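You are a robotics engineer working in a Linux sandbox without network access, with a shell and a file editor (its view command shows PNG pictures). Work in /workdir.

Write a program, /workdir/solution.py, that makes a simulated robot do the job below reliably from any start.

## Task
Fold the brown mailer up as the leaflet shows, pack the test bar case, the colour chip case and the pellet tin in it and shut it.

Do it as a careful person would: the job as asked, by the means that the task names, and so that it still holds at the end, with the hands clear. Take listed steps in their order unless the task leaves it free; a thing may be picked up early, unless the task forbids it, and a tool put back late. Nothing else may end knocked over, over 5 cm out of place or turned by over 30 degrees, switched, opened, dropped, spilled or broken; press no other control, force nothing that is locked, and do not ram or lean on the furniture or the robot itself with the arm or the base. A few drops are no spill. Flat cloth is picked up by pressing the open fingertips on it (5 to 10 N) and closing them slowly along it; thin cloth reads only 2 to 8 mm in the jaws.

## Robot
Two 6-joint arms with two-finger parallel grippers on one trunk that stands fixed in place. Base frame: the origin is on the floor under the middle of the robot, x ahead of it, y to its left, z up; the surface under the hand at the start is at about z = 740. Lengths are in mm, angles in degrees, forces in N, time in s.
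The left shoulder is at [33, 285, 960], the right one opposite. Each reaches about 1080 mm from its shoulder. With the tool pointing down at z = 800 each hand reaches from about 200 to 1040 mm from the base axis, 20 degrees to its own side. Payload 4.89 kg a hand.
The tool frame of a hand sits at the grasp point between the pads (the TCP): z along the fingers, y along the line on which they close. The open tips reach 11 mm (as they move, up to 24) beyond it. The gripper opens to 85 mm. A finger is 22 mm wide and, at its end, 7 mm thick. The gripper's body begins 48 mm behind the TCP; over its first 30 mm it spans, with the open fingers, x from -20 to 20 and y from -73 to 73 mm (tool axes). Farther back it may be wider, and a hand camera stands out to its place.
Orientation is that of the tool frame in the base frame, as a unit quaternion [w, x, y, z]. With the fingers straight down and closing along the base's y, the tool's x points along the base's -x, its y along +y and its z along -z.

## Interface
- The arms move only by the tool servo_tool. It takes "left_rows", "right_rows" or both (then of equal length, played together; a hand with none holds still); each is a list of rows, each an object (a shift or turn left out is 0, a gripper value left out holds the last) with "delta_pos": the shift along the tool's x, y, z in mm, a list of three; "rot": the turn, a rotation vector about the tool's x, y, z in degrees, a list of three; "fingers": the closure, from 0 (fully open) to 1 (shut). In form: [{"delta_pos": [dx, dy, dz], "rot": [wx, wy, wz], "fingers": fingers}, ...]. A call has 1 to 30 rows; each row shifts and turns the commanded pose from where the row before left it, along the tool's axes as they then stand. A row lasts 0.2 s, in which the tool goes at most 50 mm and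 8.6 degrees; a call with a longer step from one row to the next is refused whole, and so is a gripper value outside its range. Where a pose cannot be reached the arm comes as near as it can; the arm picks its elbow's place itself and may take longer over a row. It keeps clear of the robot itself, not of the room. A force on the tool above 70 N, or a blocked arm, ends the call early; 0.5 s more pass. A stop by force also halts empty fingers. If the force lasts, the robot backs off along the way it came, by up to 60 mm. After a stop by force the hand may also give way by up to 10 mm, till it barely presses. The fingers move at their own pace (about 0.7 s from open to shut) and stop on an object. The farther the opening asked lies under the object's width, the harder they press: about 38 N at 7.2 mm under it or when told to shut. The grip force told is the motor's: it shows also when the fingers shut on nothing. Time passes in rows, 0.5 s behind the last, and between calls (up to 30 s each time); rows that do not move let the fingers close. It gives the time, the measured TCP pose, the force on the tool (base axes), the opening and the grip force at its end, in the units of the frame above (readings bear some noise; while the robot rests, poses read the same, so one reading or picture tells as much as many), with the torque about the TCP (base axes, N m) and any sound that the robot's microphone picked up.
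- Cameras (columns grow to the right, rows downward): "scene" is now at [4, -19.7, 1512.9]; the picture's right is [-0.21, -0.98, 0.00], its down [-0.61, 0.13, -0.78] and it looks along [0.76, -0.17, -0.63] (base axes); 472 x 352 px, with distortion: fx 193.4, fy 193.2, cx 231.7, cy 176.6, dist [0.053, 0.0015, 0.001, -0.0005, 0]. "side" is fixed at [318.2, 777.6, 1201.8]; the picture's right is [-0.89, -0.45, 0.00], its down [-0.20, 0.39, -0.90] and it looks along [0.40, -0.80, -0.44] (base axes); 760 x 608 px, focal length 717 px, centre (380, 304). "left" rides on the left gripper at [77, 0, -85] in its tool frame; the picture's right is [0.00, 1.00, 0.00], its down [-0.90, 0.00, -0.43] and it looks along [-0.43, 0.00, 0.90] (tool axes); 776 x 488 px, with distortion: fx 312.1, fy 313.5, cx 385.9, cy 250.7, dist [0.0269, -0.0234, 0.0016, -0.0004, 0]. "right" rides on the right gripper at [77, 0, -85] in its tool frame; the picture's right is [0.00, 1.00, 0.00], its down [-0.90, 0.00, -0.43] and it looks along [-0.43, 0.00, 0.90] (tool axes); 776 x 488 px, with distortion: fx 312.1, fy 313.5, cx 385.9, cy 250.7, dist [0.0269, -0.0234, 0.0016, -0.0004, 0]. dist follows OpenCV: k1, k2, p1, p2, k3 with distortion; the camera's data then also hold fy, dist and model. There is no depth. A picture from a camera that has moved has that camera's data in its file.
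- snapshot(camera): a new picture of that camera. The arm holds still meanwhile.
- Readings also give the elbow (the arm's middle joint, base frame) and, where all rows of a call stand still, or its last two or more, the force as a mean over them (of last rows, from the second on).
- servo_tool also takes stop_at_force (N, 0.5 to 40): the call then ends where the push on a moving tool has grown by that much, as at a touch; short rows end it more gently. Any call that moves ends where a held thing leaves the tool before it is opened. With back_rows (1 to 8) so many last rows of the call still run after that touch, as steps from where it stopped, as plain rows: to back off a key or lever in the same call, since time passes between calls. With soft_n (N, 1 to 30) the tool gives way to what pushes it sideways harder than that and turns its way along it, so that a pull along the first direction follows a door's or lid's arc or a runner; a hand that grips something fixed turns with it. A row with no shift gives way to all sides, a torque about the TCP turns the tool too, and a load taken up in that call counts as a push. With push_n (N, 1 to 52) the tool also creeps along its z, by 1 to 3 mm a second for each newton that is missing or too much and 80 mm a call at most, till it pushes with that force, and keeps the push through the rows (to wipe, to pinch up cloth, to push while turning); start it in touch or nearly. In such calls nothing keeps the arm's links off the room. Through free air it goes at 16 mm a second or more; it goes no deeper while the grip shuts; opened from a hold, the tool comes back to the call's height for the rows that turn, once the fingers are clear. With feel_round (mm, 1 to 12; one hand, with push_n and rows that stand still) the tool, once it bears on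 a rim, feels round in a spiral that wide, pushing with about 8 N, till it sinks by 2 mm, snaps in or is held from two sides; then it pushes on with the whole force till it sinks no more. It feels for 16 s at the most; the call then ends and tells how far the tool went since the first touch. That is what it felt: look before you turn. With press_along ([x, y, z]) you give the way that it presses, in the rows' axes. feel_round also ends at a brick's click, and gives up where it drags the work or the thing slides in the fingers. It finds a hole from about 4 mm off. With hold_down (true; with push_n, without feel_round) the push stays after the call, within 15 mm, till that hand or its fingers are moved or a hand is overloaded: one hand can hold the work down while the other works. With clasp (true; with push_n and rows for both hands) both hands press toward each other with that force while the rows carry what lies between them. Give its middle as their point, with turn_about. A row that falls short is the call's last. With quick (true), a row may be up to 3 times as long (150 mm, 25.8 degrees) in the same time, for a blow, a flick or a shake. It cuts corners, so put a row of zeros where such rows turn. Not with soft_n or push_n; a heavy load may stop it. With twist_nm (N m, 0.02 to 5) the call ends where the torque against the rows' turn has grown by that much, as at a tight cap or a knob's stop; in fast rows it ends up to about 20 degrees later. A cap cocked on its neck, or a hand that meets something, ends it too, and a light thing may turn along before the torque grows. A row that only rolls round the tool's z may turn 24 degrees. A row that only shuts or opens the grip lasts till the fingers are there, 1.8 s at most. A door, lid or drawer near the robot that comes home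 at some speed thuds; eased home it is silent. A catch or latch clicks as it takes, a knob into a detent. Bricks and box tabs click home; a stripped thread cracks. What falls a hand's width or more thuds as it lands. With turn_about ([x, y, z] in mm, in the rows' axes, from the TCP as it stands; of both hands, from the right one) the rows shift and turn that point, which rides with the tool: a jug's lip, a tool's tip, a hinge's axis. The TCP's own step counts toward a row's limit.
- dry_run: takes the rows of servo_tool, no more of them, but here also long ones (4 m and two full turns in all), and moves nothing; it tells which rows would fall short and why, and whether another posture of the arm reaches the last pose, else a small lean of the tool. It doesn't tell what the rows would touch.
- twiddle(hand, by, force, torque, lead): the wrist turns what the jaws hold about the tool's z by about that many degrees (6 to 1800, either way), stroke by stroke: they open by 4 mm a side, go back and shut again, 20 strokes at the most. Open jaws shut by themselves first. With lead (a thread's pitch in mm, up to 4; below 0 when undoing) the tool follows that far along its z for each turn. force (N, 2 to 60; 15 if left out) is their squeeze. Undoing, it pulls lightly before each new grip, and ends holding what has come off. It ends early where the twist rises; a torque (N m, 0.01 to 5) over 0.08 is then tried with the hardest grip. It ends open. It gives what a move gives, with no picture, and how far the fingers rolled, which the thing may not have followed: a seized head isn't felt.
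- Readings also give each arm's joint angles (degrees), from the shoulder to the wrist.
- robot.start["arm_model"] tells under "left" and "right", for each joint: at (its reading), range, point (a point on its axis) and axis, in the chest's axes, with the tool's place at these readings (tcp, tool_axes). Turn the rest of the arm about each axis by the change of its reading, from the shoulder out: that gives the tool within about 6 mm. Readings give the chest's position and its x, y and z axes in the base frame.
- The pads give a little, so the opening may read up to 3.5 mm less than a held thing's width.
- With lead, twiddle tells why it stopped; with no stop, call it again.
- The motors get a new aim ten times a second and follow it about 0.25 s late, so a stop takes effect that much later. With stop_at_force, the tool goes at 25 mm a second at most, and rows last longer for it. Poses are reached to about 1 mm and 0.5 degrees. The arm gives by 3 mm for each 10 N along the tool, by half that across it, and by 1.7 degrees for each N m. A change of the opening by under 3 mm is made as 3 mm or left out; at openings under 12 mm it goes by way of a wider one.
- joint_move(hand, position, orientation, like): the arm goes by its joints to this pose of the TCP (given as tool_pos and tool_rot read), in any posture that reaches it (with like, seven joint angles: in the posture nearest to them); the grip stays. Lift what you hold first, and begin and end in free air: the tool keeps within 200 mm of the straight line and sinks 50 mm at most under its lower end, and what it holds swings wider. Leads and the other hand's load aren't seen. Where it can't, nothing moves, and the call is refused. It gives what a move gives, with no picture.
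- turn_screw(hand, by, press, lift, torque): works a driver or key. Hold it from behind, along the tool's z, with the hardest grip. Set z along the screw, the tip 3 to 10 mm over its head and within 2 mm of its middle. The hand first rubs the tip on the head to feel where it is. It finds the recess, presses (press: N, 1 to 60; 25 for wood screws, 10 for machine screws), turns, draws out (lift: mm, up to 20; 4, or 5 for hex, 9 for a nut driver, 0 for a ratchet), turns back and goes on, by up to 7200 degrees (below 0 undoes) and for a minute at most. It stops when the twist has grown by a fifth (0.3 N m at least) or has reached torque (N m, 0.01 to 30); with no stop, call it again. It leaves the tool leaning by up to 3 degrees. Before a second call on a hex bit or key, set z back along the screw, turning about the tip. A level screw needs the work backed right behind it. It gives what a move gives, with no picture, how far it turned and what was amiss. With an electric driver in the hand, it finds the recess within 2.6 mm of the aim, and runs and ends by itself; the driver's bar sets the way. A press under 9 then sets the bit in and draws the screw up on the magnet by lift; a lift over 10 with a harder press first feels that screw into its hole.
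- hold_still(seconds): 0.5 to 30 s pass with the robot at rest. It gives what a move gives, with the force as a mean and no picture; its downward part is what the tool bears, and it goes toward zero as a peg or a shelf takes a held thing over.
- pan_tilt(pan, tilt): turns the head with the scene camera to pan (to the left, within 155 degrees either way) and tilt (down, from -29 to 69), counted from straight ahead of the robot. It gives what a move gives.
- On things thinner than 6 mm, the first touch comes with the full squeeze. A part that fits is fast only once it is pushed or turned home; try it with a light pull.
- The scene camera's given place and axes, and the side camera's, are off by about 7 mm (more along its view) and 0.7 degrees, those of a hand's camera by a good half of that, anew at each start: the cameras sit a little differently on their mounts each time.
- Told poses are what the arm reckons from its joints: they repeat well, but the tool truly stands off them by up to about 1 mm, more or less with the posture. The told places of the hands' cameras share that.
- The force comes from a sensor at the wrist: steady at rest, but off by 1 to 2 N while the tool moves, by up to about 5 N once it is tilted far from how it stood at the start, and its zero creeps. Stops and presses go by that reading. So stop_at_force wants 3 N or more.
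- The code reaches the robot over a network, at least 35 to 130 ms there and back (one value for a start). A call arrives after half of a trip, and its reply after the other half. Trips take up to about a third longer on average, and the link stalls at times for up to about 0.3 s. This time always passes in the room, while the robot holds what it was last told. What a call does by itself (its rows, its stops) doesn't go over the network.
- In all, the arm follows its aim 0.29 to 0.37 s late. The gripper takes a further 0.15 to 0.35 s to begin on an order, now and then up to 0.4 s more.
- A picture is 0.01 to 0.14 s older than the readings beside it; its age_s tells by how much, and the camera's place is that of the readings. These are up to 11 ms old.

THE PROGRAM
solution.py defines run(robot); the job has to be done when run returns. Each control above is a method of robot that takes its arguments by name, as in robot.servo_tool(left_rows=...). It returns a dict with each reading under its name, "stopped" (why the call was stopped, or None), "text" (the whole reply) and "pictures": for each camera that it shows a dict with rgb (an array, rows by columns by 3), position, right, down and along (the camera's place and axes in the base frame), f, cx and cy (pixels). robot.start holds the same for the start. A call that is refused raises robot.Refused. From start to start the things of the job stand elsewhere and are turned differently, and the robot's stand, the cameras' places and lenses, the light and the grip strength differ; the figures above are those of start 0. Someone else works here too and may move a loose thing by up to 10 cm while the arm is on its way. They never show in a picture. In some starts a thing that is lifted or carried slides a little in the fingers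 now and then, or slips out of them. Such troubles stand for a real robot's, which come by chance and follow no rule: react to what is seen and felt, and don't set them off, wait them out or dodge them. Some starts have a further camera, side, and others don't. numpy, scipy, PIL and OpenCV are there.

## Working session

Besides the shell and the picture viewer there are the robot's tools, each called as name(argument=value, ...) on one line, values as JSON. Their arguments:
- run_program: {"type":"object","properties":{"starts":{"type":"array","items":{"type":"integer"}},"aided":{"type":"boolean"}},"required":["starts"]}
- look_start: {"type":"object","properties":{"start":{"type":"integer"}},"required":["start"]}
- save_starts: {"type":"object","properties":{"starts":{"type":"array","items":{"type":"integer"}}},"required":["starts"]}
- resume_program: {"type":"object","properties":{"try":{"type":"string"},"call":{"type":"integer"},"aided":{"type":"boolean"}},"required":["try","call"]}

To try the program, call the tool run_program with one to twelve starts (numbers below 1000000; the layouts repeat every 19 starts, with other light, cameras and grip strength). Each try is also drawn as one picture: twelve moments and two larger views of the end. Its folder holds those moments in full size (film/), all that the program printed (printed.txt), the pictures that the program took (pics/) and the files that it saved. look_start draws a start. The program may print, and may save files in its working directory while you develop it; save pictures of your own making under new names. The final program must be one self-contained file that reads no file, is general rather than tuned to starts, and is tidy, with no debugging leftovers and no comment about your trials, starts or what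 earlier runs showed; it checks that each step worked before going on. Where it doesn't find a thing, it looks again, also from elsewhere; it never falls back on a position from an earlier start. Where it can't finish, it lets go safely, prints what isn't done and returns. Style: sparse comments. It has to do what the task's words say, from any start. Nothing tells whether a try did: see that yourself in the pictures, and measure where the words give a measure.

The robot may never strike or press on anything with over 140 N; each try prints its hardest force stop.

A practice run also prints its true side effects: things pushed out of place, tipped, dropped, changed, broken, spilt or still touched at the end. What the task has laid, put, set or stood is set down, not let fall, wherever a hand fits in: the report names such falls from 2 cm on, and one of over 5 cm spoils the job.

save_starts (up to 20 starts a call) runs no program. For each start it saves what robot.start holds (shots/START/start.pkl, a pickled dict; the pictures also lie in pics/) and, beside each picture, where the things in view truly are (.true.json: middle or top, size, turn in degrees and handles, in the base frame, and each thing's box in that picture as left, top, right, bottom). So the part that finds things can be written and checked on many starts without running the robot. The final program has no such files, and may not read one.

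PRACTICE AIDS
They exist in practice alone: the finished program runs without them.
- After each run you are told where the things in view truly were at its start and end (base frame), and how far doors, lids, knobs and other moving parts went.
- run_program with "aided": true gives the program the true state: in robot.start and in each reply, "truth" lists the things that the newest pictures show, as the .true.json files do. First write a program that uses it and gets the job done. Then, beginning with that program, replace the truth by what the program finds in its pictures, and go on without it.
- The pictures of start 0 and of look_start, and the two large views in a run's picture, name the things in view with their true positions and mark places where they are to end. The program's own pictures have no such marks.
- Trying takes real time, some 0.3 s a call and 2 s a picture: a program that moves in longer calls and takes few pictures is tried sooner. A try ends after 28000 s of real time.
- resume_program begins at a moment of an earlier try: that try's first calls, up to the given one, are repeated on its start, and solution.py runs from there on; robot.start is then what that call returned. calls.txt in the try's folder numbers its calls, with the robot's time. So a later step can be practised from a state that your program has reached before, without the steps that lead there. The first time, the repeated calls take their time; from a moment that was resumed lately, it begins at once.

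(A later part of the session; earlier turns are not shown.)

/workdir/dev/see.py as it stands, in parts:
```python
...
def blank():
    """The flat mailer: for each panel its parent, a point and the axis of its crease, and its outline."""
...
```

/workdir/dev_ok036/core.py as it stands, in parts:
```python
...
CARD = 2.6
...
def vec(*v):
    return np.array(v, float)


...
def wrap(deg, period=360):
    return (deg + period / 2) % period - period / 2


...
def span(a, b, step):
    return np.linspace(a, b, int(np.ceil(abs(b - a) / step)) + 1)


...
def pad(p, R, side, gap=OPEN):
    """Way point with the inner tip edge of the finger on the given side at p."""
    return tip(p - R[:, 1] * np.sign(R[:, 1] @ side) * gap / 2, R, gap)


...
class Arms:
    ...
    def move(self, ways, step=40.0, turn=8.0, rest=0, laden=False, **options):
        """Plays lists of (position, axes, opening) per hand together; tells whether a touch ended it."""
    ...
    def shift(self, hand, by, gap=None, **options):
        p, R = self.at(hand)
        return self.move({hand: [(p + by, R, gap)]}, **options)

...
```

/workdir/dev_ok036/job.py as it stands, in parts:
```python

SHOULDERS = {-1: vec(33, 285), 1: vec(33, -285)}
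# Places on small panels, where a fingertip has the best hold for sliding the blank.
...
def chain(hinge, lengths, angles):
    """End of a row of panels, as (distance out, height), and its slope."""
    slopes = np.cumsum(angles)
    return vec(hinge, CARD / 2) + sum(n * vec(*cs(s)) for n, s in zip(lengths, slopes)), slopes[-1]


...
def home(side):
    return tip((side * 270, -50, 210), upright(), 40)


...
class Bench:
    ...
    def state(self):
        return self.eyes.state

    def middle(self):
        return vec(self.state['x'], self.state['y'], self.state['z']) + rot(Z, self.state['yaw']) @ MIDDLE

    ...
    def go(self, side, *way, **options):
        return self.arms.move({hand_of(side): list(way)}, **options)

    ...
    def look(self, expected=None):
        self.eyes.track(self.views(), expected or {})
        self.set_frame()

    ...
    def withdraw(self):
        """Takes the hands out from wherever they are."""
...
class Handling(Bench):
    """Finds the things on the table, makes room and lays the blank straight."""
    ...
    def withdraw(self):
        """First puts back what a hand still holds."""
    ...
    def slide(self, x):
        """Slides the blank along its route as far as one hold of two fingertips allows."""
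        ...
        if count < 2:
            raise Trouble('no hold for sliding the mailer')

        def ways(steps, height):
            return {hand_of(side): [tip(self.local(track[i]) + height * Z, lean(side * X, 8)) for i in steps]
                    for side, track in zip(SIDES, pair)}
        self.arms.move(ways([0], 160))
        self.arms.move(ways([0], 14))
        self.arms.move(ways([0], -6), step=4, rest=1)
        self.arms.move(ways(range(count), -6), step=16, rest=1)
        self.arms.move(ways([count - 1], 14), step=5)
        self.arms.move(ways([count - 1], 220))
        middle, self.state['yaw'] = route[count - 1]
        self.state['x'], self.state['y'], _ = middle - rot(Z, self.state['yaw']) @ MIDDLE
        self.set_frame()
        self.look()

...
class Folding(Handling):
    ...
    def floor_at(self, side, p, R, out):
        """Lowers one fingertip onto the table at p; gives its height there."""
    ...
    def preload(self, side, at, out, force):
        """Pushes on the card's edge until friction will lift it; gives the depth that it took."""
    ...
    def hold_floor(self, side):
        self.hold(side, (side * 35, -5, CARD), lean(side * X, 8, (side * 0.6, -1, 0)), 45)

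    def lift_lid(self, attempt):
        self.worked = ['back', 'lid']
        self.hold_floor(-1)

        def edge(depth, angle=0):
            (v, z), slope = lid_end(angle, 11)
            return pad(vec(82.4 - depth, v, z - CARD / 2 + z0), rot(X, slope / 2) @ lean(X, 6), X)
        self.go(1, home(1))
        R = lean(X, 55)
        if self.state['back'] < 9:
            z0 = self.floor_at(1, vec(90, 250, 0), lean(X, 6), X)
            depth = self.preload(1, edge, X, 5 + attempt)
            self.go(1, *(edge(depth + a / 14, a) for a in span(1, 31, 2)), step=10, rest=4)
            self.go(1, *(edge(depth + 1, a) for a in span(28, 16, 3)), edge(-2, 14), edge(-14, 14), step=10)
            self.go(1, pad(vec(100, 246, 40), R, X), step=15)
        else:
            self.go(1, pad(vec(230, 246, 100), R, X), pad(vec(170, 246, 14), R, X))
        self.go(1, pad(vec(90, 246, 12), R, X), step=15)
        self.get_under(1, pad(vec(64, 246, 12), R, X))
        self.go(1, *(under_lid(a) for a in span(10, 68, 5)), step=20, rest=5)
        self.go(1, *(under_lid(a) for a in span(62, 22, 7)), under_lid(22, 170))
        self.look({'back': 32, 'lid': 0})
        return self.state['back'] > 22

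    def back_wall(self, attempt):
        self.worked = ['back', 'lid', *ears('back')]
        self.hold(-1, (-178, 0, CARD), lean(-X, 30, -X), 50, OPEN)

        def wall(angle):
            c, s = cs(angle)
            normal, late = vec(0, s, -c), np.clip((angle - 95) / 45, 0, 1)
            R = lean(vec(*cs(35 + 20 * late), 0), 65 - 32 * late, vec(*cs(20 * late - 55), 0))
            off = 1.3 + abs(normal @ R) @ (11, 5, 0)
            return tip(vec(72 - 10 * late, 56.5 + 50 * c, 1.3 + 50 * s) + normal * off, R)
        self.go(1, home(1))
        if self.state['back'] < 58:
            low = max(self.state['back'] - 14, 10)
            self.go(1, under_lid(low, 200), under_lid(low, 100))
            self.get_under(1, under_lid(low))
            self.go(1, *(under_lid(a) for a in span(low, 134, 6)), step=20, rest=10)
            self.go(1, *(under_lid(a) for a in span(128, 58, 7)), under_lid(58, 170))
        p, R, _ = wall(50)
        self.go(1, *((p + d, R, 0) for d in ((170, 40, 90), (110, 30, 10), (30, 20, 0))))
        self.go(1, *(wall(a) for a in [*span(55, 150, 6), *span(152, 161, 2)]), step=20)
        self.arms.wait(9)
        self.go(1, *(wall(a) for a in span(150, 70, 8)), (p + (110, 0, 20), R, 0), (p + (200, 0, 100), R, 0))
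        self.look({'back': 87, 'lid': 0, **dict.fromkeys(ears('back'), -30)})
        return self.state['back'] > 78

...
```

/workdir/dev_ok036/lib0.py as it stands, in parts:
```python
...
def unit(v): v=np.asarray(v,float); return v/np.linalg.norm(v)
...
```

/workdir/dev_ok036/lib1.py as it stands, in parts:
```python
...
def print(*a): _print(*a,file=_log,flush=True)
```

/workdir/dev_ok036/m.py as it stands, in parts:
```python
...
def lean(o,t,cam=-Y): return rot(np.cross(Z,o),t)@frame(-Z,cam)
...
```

```bash
cd /workdir && for a in "037_start15 66 106" "037_start2 65 70" "037_start2 92 96" "037_start2 117 121"; do echo "== $a"; ./LC $a 175; done
```

```text
== 037_start15 66 106
 c 66 t=113 l:[-420.6 -98.3 215.4] F=[ 0.2 -0.1 0. ] o=66.5 
 c 67 t=115 l:[-420.1 -55.8 249.9] F=[-0. -0.8 -0.4] o=85.1 
 see 68 colo (array([-420. , -97.9]), np.True_) (array([1.1, 0.5]), 0.8, 748.0, 0)
STEP lay the mailer straight call 68 t=115
 c 69 t=118 l:[-176.5 51.5 288.9] F=[ 1. -0.2 -0.9] o=85.1 r:[176.6 51.9 288.2] F=[0. 0. 0.9] o=84.7 
 look #71 q=0.99 at=[830.8 -71.5 50.3] err=[1.8 0.5 0.3] 
 c 72 t=120 l:[-175.9 -35.7 184.9] F=[ 0.4 -0. -0.1] o=0.0 r:[132.3 163.9 183.8] F=[0.5 0.2 0.2] o=0.0 
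 c 73 t=122 l:[-176.4 -37.1 38.2] F=[ 0.5 0.1 -0.1] o=0.0 r:[133.3 164.6 37.5] F=[ 0.4 -0.1 0.4] o=0.0 
 c 74 t=124 l:[-176.7 -37. 26.8] F=[-1. -4.7 19.5] o=0.0 r:[133.3 164.8 26.8] F=[ 1. -4.1 15.7] o=0.0 
 !! STOP 75 stopped in row 26 (l.hand): the force on the tool passed its limit at 70 N (the readings are from after the
 c 75 t=130 l:[-252.9 79.2 24.6] F=[ 1. -0.6 3.8] o=0.0 r:[ 96.6 -45.8 27.8] F=[ 0.5 -0.3 1.4] o=0.0 touch
lay the mailer straight: stopped in row 26 (l.hand): the force on the tool passed its limit at 70 N (the readings are from after the stop); the commanded pose is now the measu
 c 76 t=132 l:[-262.3 79.6 93. ] F=[ 0.3 -0. -0.8] o=0.0 
 c 77 t=135 l:[-262.8 79. 273.6] F=[ 0.1 0.3 -0.7] o=0.0 
 c 78 t=136 l:[-269.9 -50.1 232.1] F=[ 0.1 -0. -0.1] o=39.9 
 c 79 t=139 r:[106.4 -46.8 96. ] F=[-0.1 0. 0. ] o=0.0 
 c 80 t=141 r:[106.6 -46.4 274.2] F=[0.6 0.1 0.5] o=0.0 
 c 81 t=143 r:[270.5 -49.6 232.6] F=[0. 0.5 0.2] o=39.9 
 c 82 t=145 l:[-177.3 51. 288.8] F=[ 0.7 -0.1 -1.3] o=85.1 r:[177.1 51.5 288.7] F=[ 0.1 -0.4 1.2] o=85.1 
lay the mailer straight: the mailer was not made out
 c 85 t=148 l:[-269.7 -50.7 232.9] F=[0.1 0.4 0.3] o=39.9 
 c 86 t=150 r:[269.8 -49.9 232.9] F=[ 0.2 0.7 -0.4] o=40.3 
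 c 87 t=152 l:[-176.3 52.3 287.5] F=[ 0.3 -0.3 -1.1] o=85.1 r:[175.6 51.7 287.5] F=[ 0.2 -0.2 1. ] o=85.1 
 look #89 q=0.99 at=[716.1 -58.8 9.2] err=[1.1 0.2 0.2] 
 c 90 t=154 l:[-176. 51.1 288.1] F=[ 0.8 0.3 -0.9] o=85.1 r:[177. 51.6 288.5] F=[-0.4 -0.2 1. ] o=85.1 
 look #92 q=0.97 at=[716.4 -58.6 9.2] err=[1.4 0.4 0.2] 
 c 93 t=157 l:[-123.2 -86.6 184.8] F=[ 0.5 -0.2 0.2] o=0.0 r:[116.9 186.7 184.3] F=[ 0.1 -0.1 0.5] o=0.0 
 c 94 t=159 l:[-123.1 -87.7 38.9] F=[ 0.2 0.4 -0.3] o=0.0 r:[116.3 187.5 39.3] F=[0.3 0.1 0.4] o=0.0 
 c 95 t=160 l:[-122.9 -87.7 26.6] F=[-1.7 -4.1 17.7] o=0.0 r:[116.3 188.4 26.8] F=[ 1.1 -4.2 16. ] o=0.0 
 !! STOP 96 stopped in row 25 (l.hand): the force on the tool passed its limit at 70 N (the readings are from after the
 c 96 t=166 l:[-168.2 148.2 27.9] F=[ 0.7 -0.4 -0.1] o=0.0 r:[149. -29.3 28.2] F=[-0.1 -0.4 0.4] o=0.0 touch
lay the mailer straight: stopped in row 25 (l.hand): the force on the tool passed its limit at 70 N (the readings are from after the stop); the commanded pose is now the measu
 c 97 t=168 l:[-178.3 148.4 96.5] F=[ 0.5 -0.1 -0.4] o=0.0 
 c 98 t=171 l:[-178.5 148.3 273.8] F=[ 0.4 -0. -0.1] o=0.0 
 c 99 t=173 l:[-270.4 -49.9 232.8] F=[0.1 0.3 0.1] o=39.9 
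 c 100 t=176 r:[158.9 -30.4 96.6] F=[ 0.3 -0. -0.2] o=0.0 
 c 101 t=178 r:[159.3 -30.1 274.1] F=[ 0. 0. -0.3] o=0.0 
 c 102 t=180 r:[270. -49.7 232.7] F=[-0.1 -0.2 0. ] o=39.9 
 c 103 t=182 l:[-176.3 52.7 287.3] F=[ 0.7 -0.2 -0.9] o=85.1 r:[176.4 51.9 288.5] F=[-0.2 -0.4 1.1] o=85.1 
lay the mailer straight: the mailer was not made out
Not done: could not lay the mailer straight; the steps after it are l.undone too.
 c 106 t=185 l:[-270.1 -49.9 233.1] F=[ 0. 0.1 -0.2] o=40.3 
== 037_start2 65 70
 c 66 t=115 l:[-210.7 -15.1 183.8] F=[0.1 0.1 0.7] o=0.0 r:[ 37.5 248.9 184. ] F=[0.3 0.1 0. ] o=0.0 
 c 67 t=117 l:[-210. -15.5 38.1] F=[0.5 0.4 0.5] o=0.0 r:[ 37.8 249.6 38.4] F=[ 0.3 -0.2 0.2] o=0.0 
 c 68 t=119 l:[-210.1 -15.9 26.5] F=[-1.5 -3.9 22.7] o=0.0 r:[ 37.9 249. 26.3] F=[-1. -4.1 17.1] o=0.0 
 !! STOP 69 stopped in row 8 (r.hand): the force on the tool passed its limit at 70 N (the readings are from after the
 c 69 t=121 l:[-259.5 2. 27.4] F=[-2.4 -0.6 6.9] o=0.0 r:[-11.2 265.7 27.1] F=[ 2.5 -4.6 10.6] o=0.0 touch
lay the mailer straight: stopped in row 8 (r.hand): the force on the tool passed its limit at 70 N (the readings are from after the stop); the commanded pose is now the measur
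 c 70 t=124 l:[-269.9 0.7 95.2] F=[0.2 0.1 0.3] o=0.0 
== 037_start2 92 96
 c 92 t=164 l:[-176.6 -64.1 183.9] F=[ 0.4 -0.5 0.4] o=0.0 r:[207.8 69.8 184.2] F=[0.7 0.1 0.4] o=0.0 
 c 93 t=165 l:[-176.2 -64. 37.7] F=[ 0.1 -0.2 0.5] o=0.0 r:[208.4 69.6 38.4] F=[0.4 0.6 0.4] o=0.0 
 c 94 t=167 l:[-176.2 -64.2 26.5] F=[-1.3 -5.1 23.4] o=0.0 r:[208.5 69.2 26.3] F=[ 0.8 -4.9 21.3] o=0.0 
 !! STOP 95 stopped in row 4 (r.hand): the force on the tool passed its limit at 70 N (the readings are from after the
 c 95 t=169 l:[-182.1 -60.9 27.2] F=[-1.3 0.3 3.5] o=0.0 r:[204.7 73.4 27.1] F=[0.6 0.1 0.8] o=0.0 touch
lay the mailer straight: stopped in row 4 (r.hand): the force on the tool passed its limit at 70 N (the readings are from after the stop); the commanded pose is now the measur
 c 96 t=171 l:[-191.6 -61.9 95.4] F=[0.6 0.5 0.3] o=0.0 
== 037_start2 117 121
 c 117 t=204 l:[-202.8 0.2 184. ] F=[ 0.8 -0.4 0.5] o=0.0 r:[203. -0.1 184.1] F=[0.6 0.4 0.4] o=0.0 
 c 118 t=206 l:[-202. -0.3 37.7] F=[0.2 0.5 0.7] o=0.0 r:[202.8 0.2 38.2] F=[0.3 0.2 0.3] o=0.0 
 c 119 t=208 l:[-202.2 0.2 26.5] F=[-1.3 -4.5 23. ] o=0.0 r:[202.9 -0.1 26.2] F=[ 0.5 -4.4 22.5] o=0.0 
 !! STOP 120 stopped in row 6 (l.hand): the force on the tool passed its limit at 70 N (the readings are from after the 
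 c 120 t=209 l:[-211.1 14.2 27.3] F=[-0.2 -0.1 1.4] o=0.0 r:[193.9 -7.6 27.6] F=[0.5 0. 0.5] o=0.0 touch
lay the mailer straight: stopped in row 6 (l.hand): the force on the tool passed its limit at 70 N (the readings are from after the stop); the commanded pose is now the measur
 c 121 t=212 l:[-221. 13.7 95.5] F=[ 0.5 -0.3 -0.1] o=0.0 
```

```bash
cd /workdir && python3 - <<'E'
s=open('dev/job.py').read()
a=s.index('    def lift_lid(self, attempt):'); b=s.index('    def back_wall(')
new='''    def lift_lid(self, attempt):
        """Lifts the lid by a wing's far edge, where the push points at the holding hand and does not turn the blank."""
        self.worked = ['back', 'lid']
        self.hold_floor(-1)
        out = unit((0.33, 0.95, 0))
        R, start = lean(out, 6, np.cross(out, Z)), self.state['back'] + 0.6 * self.state['lid']
        start *= start > 2

        def edge(depth, angle=start):
            (v, z), _ = chain(56.5, (63.1, 97.5 - depth), (angle, np.clip(0.75 * (angle - start), 0, 11)))
            return pad(vec(104, v, z0 + max(z - CARD / 2 - min(3 * start, 7), 0)), R, out)
        self.go(1, home(1), pad(vec(160, 230, 150), R, out))
        z0 = self.floor_at(1, vec(106, 226, 0), R, out)
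        depth = self.preload(1, edge, out, 9 + attempt)
        self.go(1, *(edge(depth, a) for a in span(start + 1, 44, 2)), step=10, rest=10)
        self.go(1, *(edge(depth * a / 44, a) for a in span(41, 22, 3)), edge(-15, 20), step=10)
        self.arms.shift('right', vec(90, 0, 70))
        self.look({'back': 22, 'lid': 0})
        return self.state['back'] > 14

'''
s=s[:a]+new+s[b:]
s=s.replace("low = max(self.state['back'] - 14, 10)","low = max(self.state['back'] - 14, 3)")
s=s.replace("self.arms.move(ways([0], -6), step=4, rest=1)\n        self.arms.move(ways(range(count), -6), step=16, rest=1)","self.arms.move(ways([0], DEPTH), step=4, rest=1)\n        self.arms.move(ways(range(count), DEPTH), step=STEP, rest=1, **OPT)")
s=s.replace("SHOULDERS =","DEPTH, STEP, OPT = -2, 8, {}\nSHOULDERS =",1)
open('dev/job.py','w').write(s)
open('dev/x1.py','w').write('''
_ls=Handling.lay_straight
def exp(s,x,attempt):
    global DEPTH,STEP,OPT
    if attempt or globals().get('DID'): return _ls(s,x,attempt)
    globals()['DID']=1
    _ls(s,x,attempt)
    _route=Handling.route
    for DEPTH,STEP,OPT in ((-2,16,{}),(-2,8,{}),(0,8,{}),(-6,8,{}),(-2,5,dict(stop_at_force=25))):
        for turn in (50,-50):
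            y0=s.state['yaw']; m=s.middle()
            Handling.route=lambda s,x:[(m,y0+t) for t in span(0,turn,4)]
            try: s.slide(x); r='ok'
            except Trouble as t:
                r='STOP'; s.state['yaw']=y0+turn/2; s.withdraw(); s.look()
            print('EXP',DEPTH,STEP,OPT,turn,r,round(wrap(s.state['yaw']-y0)/turn,2))
    Handling.route=_route; DEPTH,STEP,OPT=-2,8,{}
    return _ls(s,x,attempt)
Handling.lay_straight=exp
''')
E
./B "until=fold the right ears in" with=x1
```

```text
(no output)
```

run_program(starts=[2,8,15], aided=true)

```text
start 2: the program ran to its end; ended at 327 s after 178 calls; force stops 1, the hardest at 70 N; side effects: none; picture: runs/038_start2/film.png
truly, at the start (base frame, mm): brown mailer middle [564.0, -146.0, 741.0], turned 4.0 degrees; test bar case middle [517.0, 247.0, 749.0], turned -177.0 degrees; brown mailer inside top [564.0, -142.0, 743.0], turned 4.0 degrees; colour chip case middle [715.0, 259.0, 748.0], turned 34.0 degrees; pellet tin middle [632.0, -368.0, 749.0], turned 91.0 degrees; brown mailer front wall middle [570.0, -234.0, 741.0], turned to 0.0 degrees (shut 90.0, open 0.0); brown mailer right front ear middle [690.0, -225.0, 741.0], turned to -0.0 degrees (shut 90.0, open 0.0); brown mailer left front ear middle [450.0, -241.0, 741.0], turned to -0.0 degrees (shut 90.0, open 0.0); brown mailer right outer wall middle [694.0, -138.0, 741.0], turned to -0.0 degrees (shut 90.0, open 0.0); brown mailer tuck flap middle [547.0, 110.0, 741.0], turned to -0.0 degrees (shut 90.0, open 0.0); brown mailer left outer wall middle [435.0, -155.0, 741.0], turned to -0.0 degrees (shut 90.0, open 0.0); brown mailer right wall top middle [729.0, -135.0, 741.0], turned to 0.0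 degrees (shut 90.0, open 0.0); brown mailer right lid wing middle [663.0, 35.0, 741.0], turned to 0.0 degrees (shut 90.0, open 0.0); brown mailer left wall top middle [400.0, -157.0, 741.0], turned to -0.0 degrees (shut 90.0, open 0.0); brown mailer right inner wall middle [763.0, -133.0, 741.0], turned to 0.0 degrees (shut 90.0, open 0.0); brown mailer back wall middle [558.0, -58.0, 741.0], turned to -0.0 degrees (shut 90.0, open 0.0)
truly, at the end (base frame, mm): brown mailer middle [513.0, 13.0, 742.0], turned -90.0 degrees; test bar case middle [446.0, 358.0, 749.0], turned -177.0 degrees; brown mailer inside top [517.0, 13.0, 743.0], turned -90.0 degrees; colour chip case middle [705.0, 379.0, 748.0], turned 34.0 degrees; pellet tin middle [624.0, -401.0, 749.0], turned 91.0 degrees; brown mailer left inner wall middle [513.0, 212.0, 742.0], turned to 0.1 degrees (shut 90.0, open 0.0); brown mailer right inner wall middle [514.0, -186.0, 741.0], turned to 0.2 degrees (shut 90.0, open 0.0); brown mailer left wall top middle [513.0, 178.0, 742.0], turned to -0.1 degrees (shut 90.0, open 0.0); brown mailer right wall top middle [514.0, -152.0, 742.0], turned to -0.2 degrees (shut 90.0, open 0.0); brown mailer left outer wall middle [513.0, 143.0, 742.0], turned to 0.0 degrees (shut 90.0, open 0.0); brown mailer right outer wall middle [514.0, -117.0, 742.0], turned to 0.0 degrees (shut 90.0, open 0.0); brown mailer right front ear middle [427.0, -107.0, 742.0], turned to 0.1 degrees (shut 90.0, open 0.0); brown mailer left front ear middle [426.0, 132.0, 742.0], turned to 0.1 degrees (shut 90.0, open 0.0); brown mailer left back ear middle [600.0, 133.0, 742.0], turned to 0.1 degrees (shut 90.0, open 0.0); brown mailer right back ear middle [600.0, -107.0, 742.0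], turned to 0.2 degrees (shut 90.0, open 0.0); brown mailer front wall middle [426.0, 13.0, 742.0], turned to 0.2 degrees (shut 90.0, open 0.0)
truly, parts that move: brown mailer front wall turns from 90 (shut) to 0 (open) degrees: 0 at the start, 0 to 0.2 on the way, 0.2 at the end; brown mailer right front ear turns from 90 (shut) to 0 (open) degrees: -0 at the start, -0 to 0.2 on the way, 0.1 at the end; brown mailer left front ear turns from 90 (shut) to 0 (open) degrees: -0 at the start, -0 to 0.1 on the way, 0.1 at the end; brown mailer right outer wall turns from 90 (shut) to 0 (open) degrees: -0 at the start, -0.1 to -0 on the way, 0 at the end; brown mailer tuck flap turns from 90 (shut) to 0 (open) degrees: -0 at the start, -0.1 to 0.3 on the way, 0.3 at the end; brown mailer left outer wall turns from 90 (shut) to 0 (open) degrees: -0 at the start, -0 to -0 on the way, 0 at the end; brown mailer right wall top turns from 90 (shut) to 0 (open) degrees: 0 at the start, -0.4 to 0.8 on the way, -0.2 at the end; brown mailer right lid wing turns from 90 (shut) to 0 (open) degrees: 0 at the start, 0 to 0.2 on the way, 0.2 at the end

start 8: the program ran to its end; ended at 761 s after 374 calls; force stops 2, the hardest at 70 N; side effects: none; picture: runs/038_start8/film.png
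truly, at the start (base frame, mm): brown mailer middle [689.0, -80.0, 741.0], turned -53.0 degrees; test bar case middle [776.0, 378.0, 749.0], turned 14.0 degrees; brown mailer inside top [692.0, -77.0, 743.0], turned -53.0 degrees; colour chip case middle [688.0, 234.0, 748.0], turned 148.0 degrees; pellet tin middle [729.0, -347.0, 749.0], turned -116.0 degrees; brown mailer left lid wing middle [762.0, 114.0, 741.0], turned to 0.0 degrees (shut 90.0, open 0.0); brown mailer right front ear middle [691.0, -227.0, 741.0], turned to -0.0 degrees (shut 90.0, open 0.0); brown mailer left back ear middle [686.0, 68.0, 741.0], turned to 0.0 degrees (shut 90.0, open 0.0); brown mailer left inner wall middle [569.0, 80.0, 741.0], turned to 0.0 degrees (shut 90.0, open 0.0); brown mailer left wall top middle [590.0, 52.0, 741.0], turned to 0.0 degrees (shut 90.0, open 0.0); brown mailer right wall top middle [788.0, -211.0, 741.0], turned to 0.0 degrees (shut 90.0, open 0.0); brown mailer right outer wall middle [767.0, -183.0, 741.0], turned to -0.0 degrees (shut 90.0, open 0.0); brown mailer right inner wall middle [808.0, -239.0, 741.0], turned to 0.0 degrees (shut 90.0, open 0.0); brown mailer left outer wall middle [611.0, 24.0, 741.0], turned to -0.0 degrees (shut 90.0, open 0.0); brown mailer front wall middle [619.0, -132.0, 741.0], turned to 0.0 degrees (shut 90.0, open 0.0); brown mailer lid middle [828.0, 25.0, 741.0], turned to -0.0 degrees (shut 90.0, open 0.0)
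truly, at the end (base frame, mm): brown mailer middle [640.0, 2.0, 758.0], turned -90.0 degrees; test bar case middle [776.0, 378.0, 749.0], turned 14.0 degrees; brown mailer inside top [645.0, 2.0, 758.0], turned -90.0 degrees; colour chip case middle [632.0, 381.0, 748.0], turned 148.0 degrees; pellet tin middle [652.0, -380.0, 749.0], turned -123.0 degrees; brown mailer right front ear middle [582.0, -114.0, 807.0], turned to -31.7 degrees (shut 90.0, open 0.0); brown mailer left front ear middle [581.0, 118.0, 807.0], turned to -31.7 degrees (shut 90.0, open 0.0); brown mailer right inner wall middle [641.0, -197.0, 759.0], turned to -0.0 degrees (shut 90.0, open 0.0); brown mailer left inner wall middle [640.0, 201.0, 757.0], turned to 0.8 degrees (shut 90.0, open 0.0); brown mailer right wall top middle [641.0, -163.0, 759.0], turned to -0.3 degrees (shut 90.0, open 0.0); brown mailer left wall top middle [640.0, 167.0, 758.0], turned to -1.4 degrees (shut 90.0, open 0.0); brown mailer right outer wall middle [641.0, -128.0, 758.0], turned to 0.6 degrees (shut 90.0, open 0.0); brown mailer left outer wall middle [640.0, 132.0, 758.0], turned to -0.1 degrees (shut 90.0, open 0.0); brown mailer right back ear middle [725.0, -118.0, 742.0], turned to 0.0 degrees (shut 90.0, open 0.0); brown mailer left back ear middle [724.0, 122.0, 742.0], turned to 0.2 degrees (shut 90.0, open 0.0); brown mailer front wall middle [595.0, 2.0, 804.0], turned to 89.1 degrees (shut 90.0, open 0.0)
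truly, parts that move: brown mailer left lid wing turns from 90 (shut) to 0 (open) degrees: 0 at the start, -0.1 to 0.1 on the way, 0.1 at the end; brown mailer right front ear turns from 90 (shut) to 0 (open) degrees: -0 at the start, -59.5 to -0 on the way, -31.7 at the end; brown mailer left back ear turns from 90 (shut) to 0 (open) degrees: 0 at the start, 0 to 0.2 on the way, 0.2 at the end; brown mailer left inner wall turns from 90 (shut) to 0 (open) degrees: 0 at the start, 0 to 1.7 on the way, 0.8 at the end; brown mailer left wall top turns from 90 (shut) to 0 (open) degrees: 0 at the start, -1.5 to 0.2 on the way, -1.4 at the end; brown mailer right wall top turns from 90 (shut) to 0 (open) degrees: 0 at the start, -0.5 to 0 on the way, -0.3 at the end; brown mailer right outer wall turns from 90 (shut) to 0 (open) degrees: -0 at the start, -0.1 to 0.6 on the way, 0.6 at the end; brown mailer right inner wall turns from 90 (shut) to 0 (open) degrees: 0 at the start, 0 to 0.6 on the way, -0 at the end

start 15: the program ran to its end; ended at 141 s after 80 calls; force stops 0; side effects: none; picture: runs/038_start15/film.png
truly, at the start (base frame, mm): brown mailer middle [829.0, -73.0, 741.0], turned 50.0 degrees; test bar case middle [802.0, 292.0, 749.0], turned -46.0 degrees; brown mailer inside top [826.0, -70.0, 743.0], turned 50.0 degrees; colour chip case middle [599.0, 282.0, 748.0], turned 46.0 degrees; pellet tin middle [780.0, -471.0, 749.0], turned -166.0 degrees; brown mailer left inner wall middle [701.0, -224.0, 741.0], turned to 0.0 degrees (shut 90.0, open 0.0); brown mailer left wall top middle [723.0, -198.0, 741.0], turned to 0.0 degrees (shut 90.0, open 0.0); brown mailer tuck flap middle [633.0, 94.0, 741.0], turned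 to -0.0 degrees (shut 90.0, open 0.0); brown mailer left back ear middle [686.0, -108.0, 741.0], turned to 0.0 degrees (shut 90.0, open 0.0); brown mailer left outer wall middle [745.0, -172.0, 741.0], turned to -0.0 degrees (shut 90.0, open 0.0); brown mailer left lid wing middle [625.0, -44.0, 741.0], turned to 0.0 degrees (shut 90.0, open 0.0); brown mailer right lid wing middle [767.0, 125.0, 741.0], turned to 0.0 degrees (shut 90.0, open 0.0); brown mailer lid middle [696.0, 40.0, 741.0], turned to -0.0 degrees (shut 90.0, open 0.0); brown mailer left front ear middle [818.0, -220.0, 741.0], turned to -0.0 degrees (shut 90.0, open 0.0); brown mailer back wall middle [762.0, -16.0, 741.0], turned to -0.0 degrees (shut 90.0, open 0.0)
truly, at the end (base frame, mm): brown mailer middle [702.0, -42.0, 742.0], turned -3.0 degrees; test bar case middle [800.0, 378.0, 749.0], turned -46.0 degrees; brown mailer inside top [702.0, -38.0, 743.0], turned -3.0 degrees; colour chip case middle [601.0, 379.0, 748.0], turned 47.0 degrees; pellet tin middle [780.0, -471.0, 749.0], turned -166.0 degrees; brown mailer tuck flap middle [715.0, 215.0, 741.0], turned to 0.0 degrees (shut 90.0, open 0.0); brown mailer left lid wing middle [601.0, 138.0, 742.0], turned to 0.1 degrees (shut 90.0, open 0.0); brown mailer left front ear middle [578.0, -123.0, 742.0], turned to 0.1 degrees (shut 90.0, open 0.0); brown mailer front wall middle [697.0, -130.0, 742.0], turned to 0.1 degrees (shut 90.0, open 0.0); brown mailer lid middle [711.0, 132.0, 742.0], turned to -0.1 degrees (shut 90.0, open 0.0); brown mailer left back ear middle [587.0, 51.0, 742.0], turned to 0.0 degrees (shut 90.0, open 0.0); brown mailer left outer wall middle [572.0, -36.0, 742.0], turned to 0.0 degrees (shut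 90.0, open 0.0); brown mailer right front ear middle [817.0, -135.0, 742.0], turned to 0.1 degrees (shut 90.0, open 0.0); brown mailer back wall middle [706.0, 46.0, 742.0], turned to 0.0 degrees (shut 90.0, open 0.0); brown mailer right lid wing middle [821.0, 127.0, 742.0], turned to -0.0 degrees (shut 90.0, open 0.0); brown mailer left wall top middle [537.0, -34.0, 742.0], turned to 0.0 degrees (shut 90.0, open 0.0)
truly, parts that move: brown mailer left inner wall turns from 90 (shut) to 0 (open) degrees: 0 at the start, 0 to 0 on the way, -0 at the end; brown mailer left wall top turns from 90 (shut) to 0 (open) degrees: 0 at the start, 0 to 0 on the way, 0 at the end; brown mailer tuck flap turns from 90 (shut) to 0 (open) degrees: -0 at the start, -0.1 to -0 on the way, 0 at the end; brown mailer left back ear turns from 90 (shut) to 0 (open) degrees: 0 at the start, 0 to 0 on the way, 0 at the end; brown mailer left outer wall turns from 90 (shut) to 0 (open) degrees: -0 at the start, -0 to -0 on the way, 0 at the end; brown mailer left lid wing turns from 90 (shut) to 0 (open) degrees: 0 at the start, 0 to 0.1 on the way, 0.1 at the end; brown mailer right lid wing turns from 90 (shut) to 0 (open) degrees: 0 at the start, 0 to 0.2 on the way, -0 at the end; brown mailer lid turns from 90 (shut) to 0 (open) degrees: -0 at the start, -0.1 to -0 on the way, -0.1 at the end
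```

```bash
cd /workdir && ./LS 038
```

```text
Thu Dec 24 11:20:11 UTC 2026
== 038_start15
STEP lay the mailer straight call 50 t=88
lay the mailer straight: the mailer was not made out
lay the mailer straight: the mailer was not made out
lay the mailer straight: the mailer was not made out
lay the mailer straight: the mailer was not made out
Not done: could not lay the mailer straight; the steps after it are left undone too.
END t=141 real=147
== 038_start2
STEP lay the mailer straight call 62 t=109
EXP -2 16 {} 50 ok 0.68
EXP -2 16 {} -50 ok 0.67
EXP -2 8 {} 50 ok 0.75
EXP -2 8 {} -50 ok 0.81
EXP 0 8 {} 50 ok 0.67
EXP 0 8 {} -50 ok 0.69
  !! STOP 152 stopped in row 4 (right hand): the force on the tool passed its limit at 70 N (the readings are from after the
lay the mailer straight: the mailer was not made out
lay the mailer straight: the mailer was not made out
lay the mailer straight: the mailer was not made out
lay the mailer straight: the mailer was not made out
Not done: could not lay the mailer straight; the steps after it are left undone too.
END t=327 real=361
== 038_start8
STEP make room beside the pellet tin call 22 t=42
make room beside the pellet tin: the pellet tin was not gripped squarely
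  see 40 pell None None
STEP lay the mailer straight call 70 t=124
EXP -2 16 {} 50 ok 0.63
EXP -2 16 {} -50 ok 0.7
EXP -2 8 {} 50 ok 0.69
EXP -2 8 {} -50 ok 0.69
EXP 0 8 {} 50 ok 0.61
EXP 0 8 {} -50 STOP 0.57
EXP -6 8 {} 50 ok 0.79
EXP -6 8 {} -50 ok 0.83
EXP -2 5 {'stop_at_force': 25} 50 ok 0.09
EXP -2 5 {'stop_at_force': 25} -50 ok 0.43
STEP lift the lid off the table call 264 t=498
lift the lid off the table: not yet done
  look #295 q=0.59 at=[636.    0.8 -90.7] err=[ 0.  -0.2 -0.7] back=-0/14
STEP raise the back wall call 309 t=602
  !! STOP 319 stopped in row 12 (right hand): the force on the tool passed its limit at 70 N (the readings are from after th
raise the back wall: stopped in row 12 (right hand): the force on the tool passed its limit at 70 N (the readings are from after the stop); the comman
  look #333 q=0.59 at=[635.3   0.8 -90.6] err=[-0.7 -0.2 -0.6] back=-1/18
raise the back wall: the finger did not get under the card
  look #350 q=0.59 at=[636.5   0.6 -90.6] err=[ 0.5 -0.4 -0.6] back=-1/19
  !! STOP 352 stopped in row 12 (right hand): the force on the tool passed its limit at 70 N (the readings are from after th
raise the back wall: stopped in row 12 (right hand): the force on the tool passed its limit at 70 N (the readings are from after the stop); the comman
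  look #366 q=0.57 at=[636.1   2.  -90.2] err=[-0.9  0.  -0.2] back=-2/19 lid=15/0 LFE=-27/-32
raise the back wall: the finger did not get under the card
Not done: could not raise the back wall; the steps after it are left undone too.
END t=761 real=782
```

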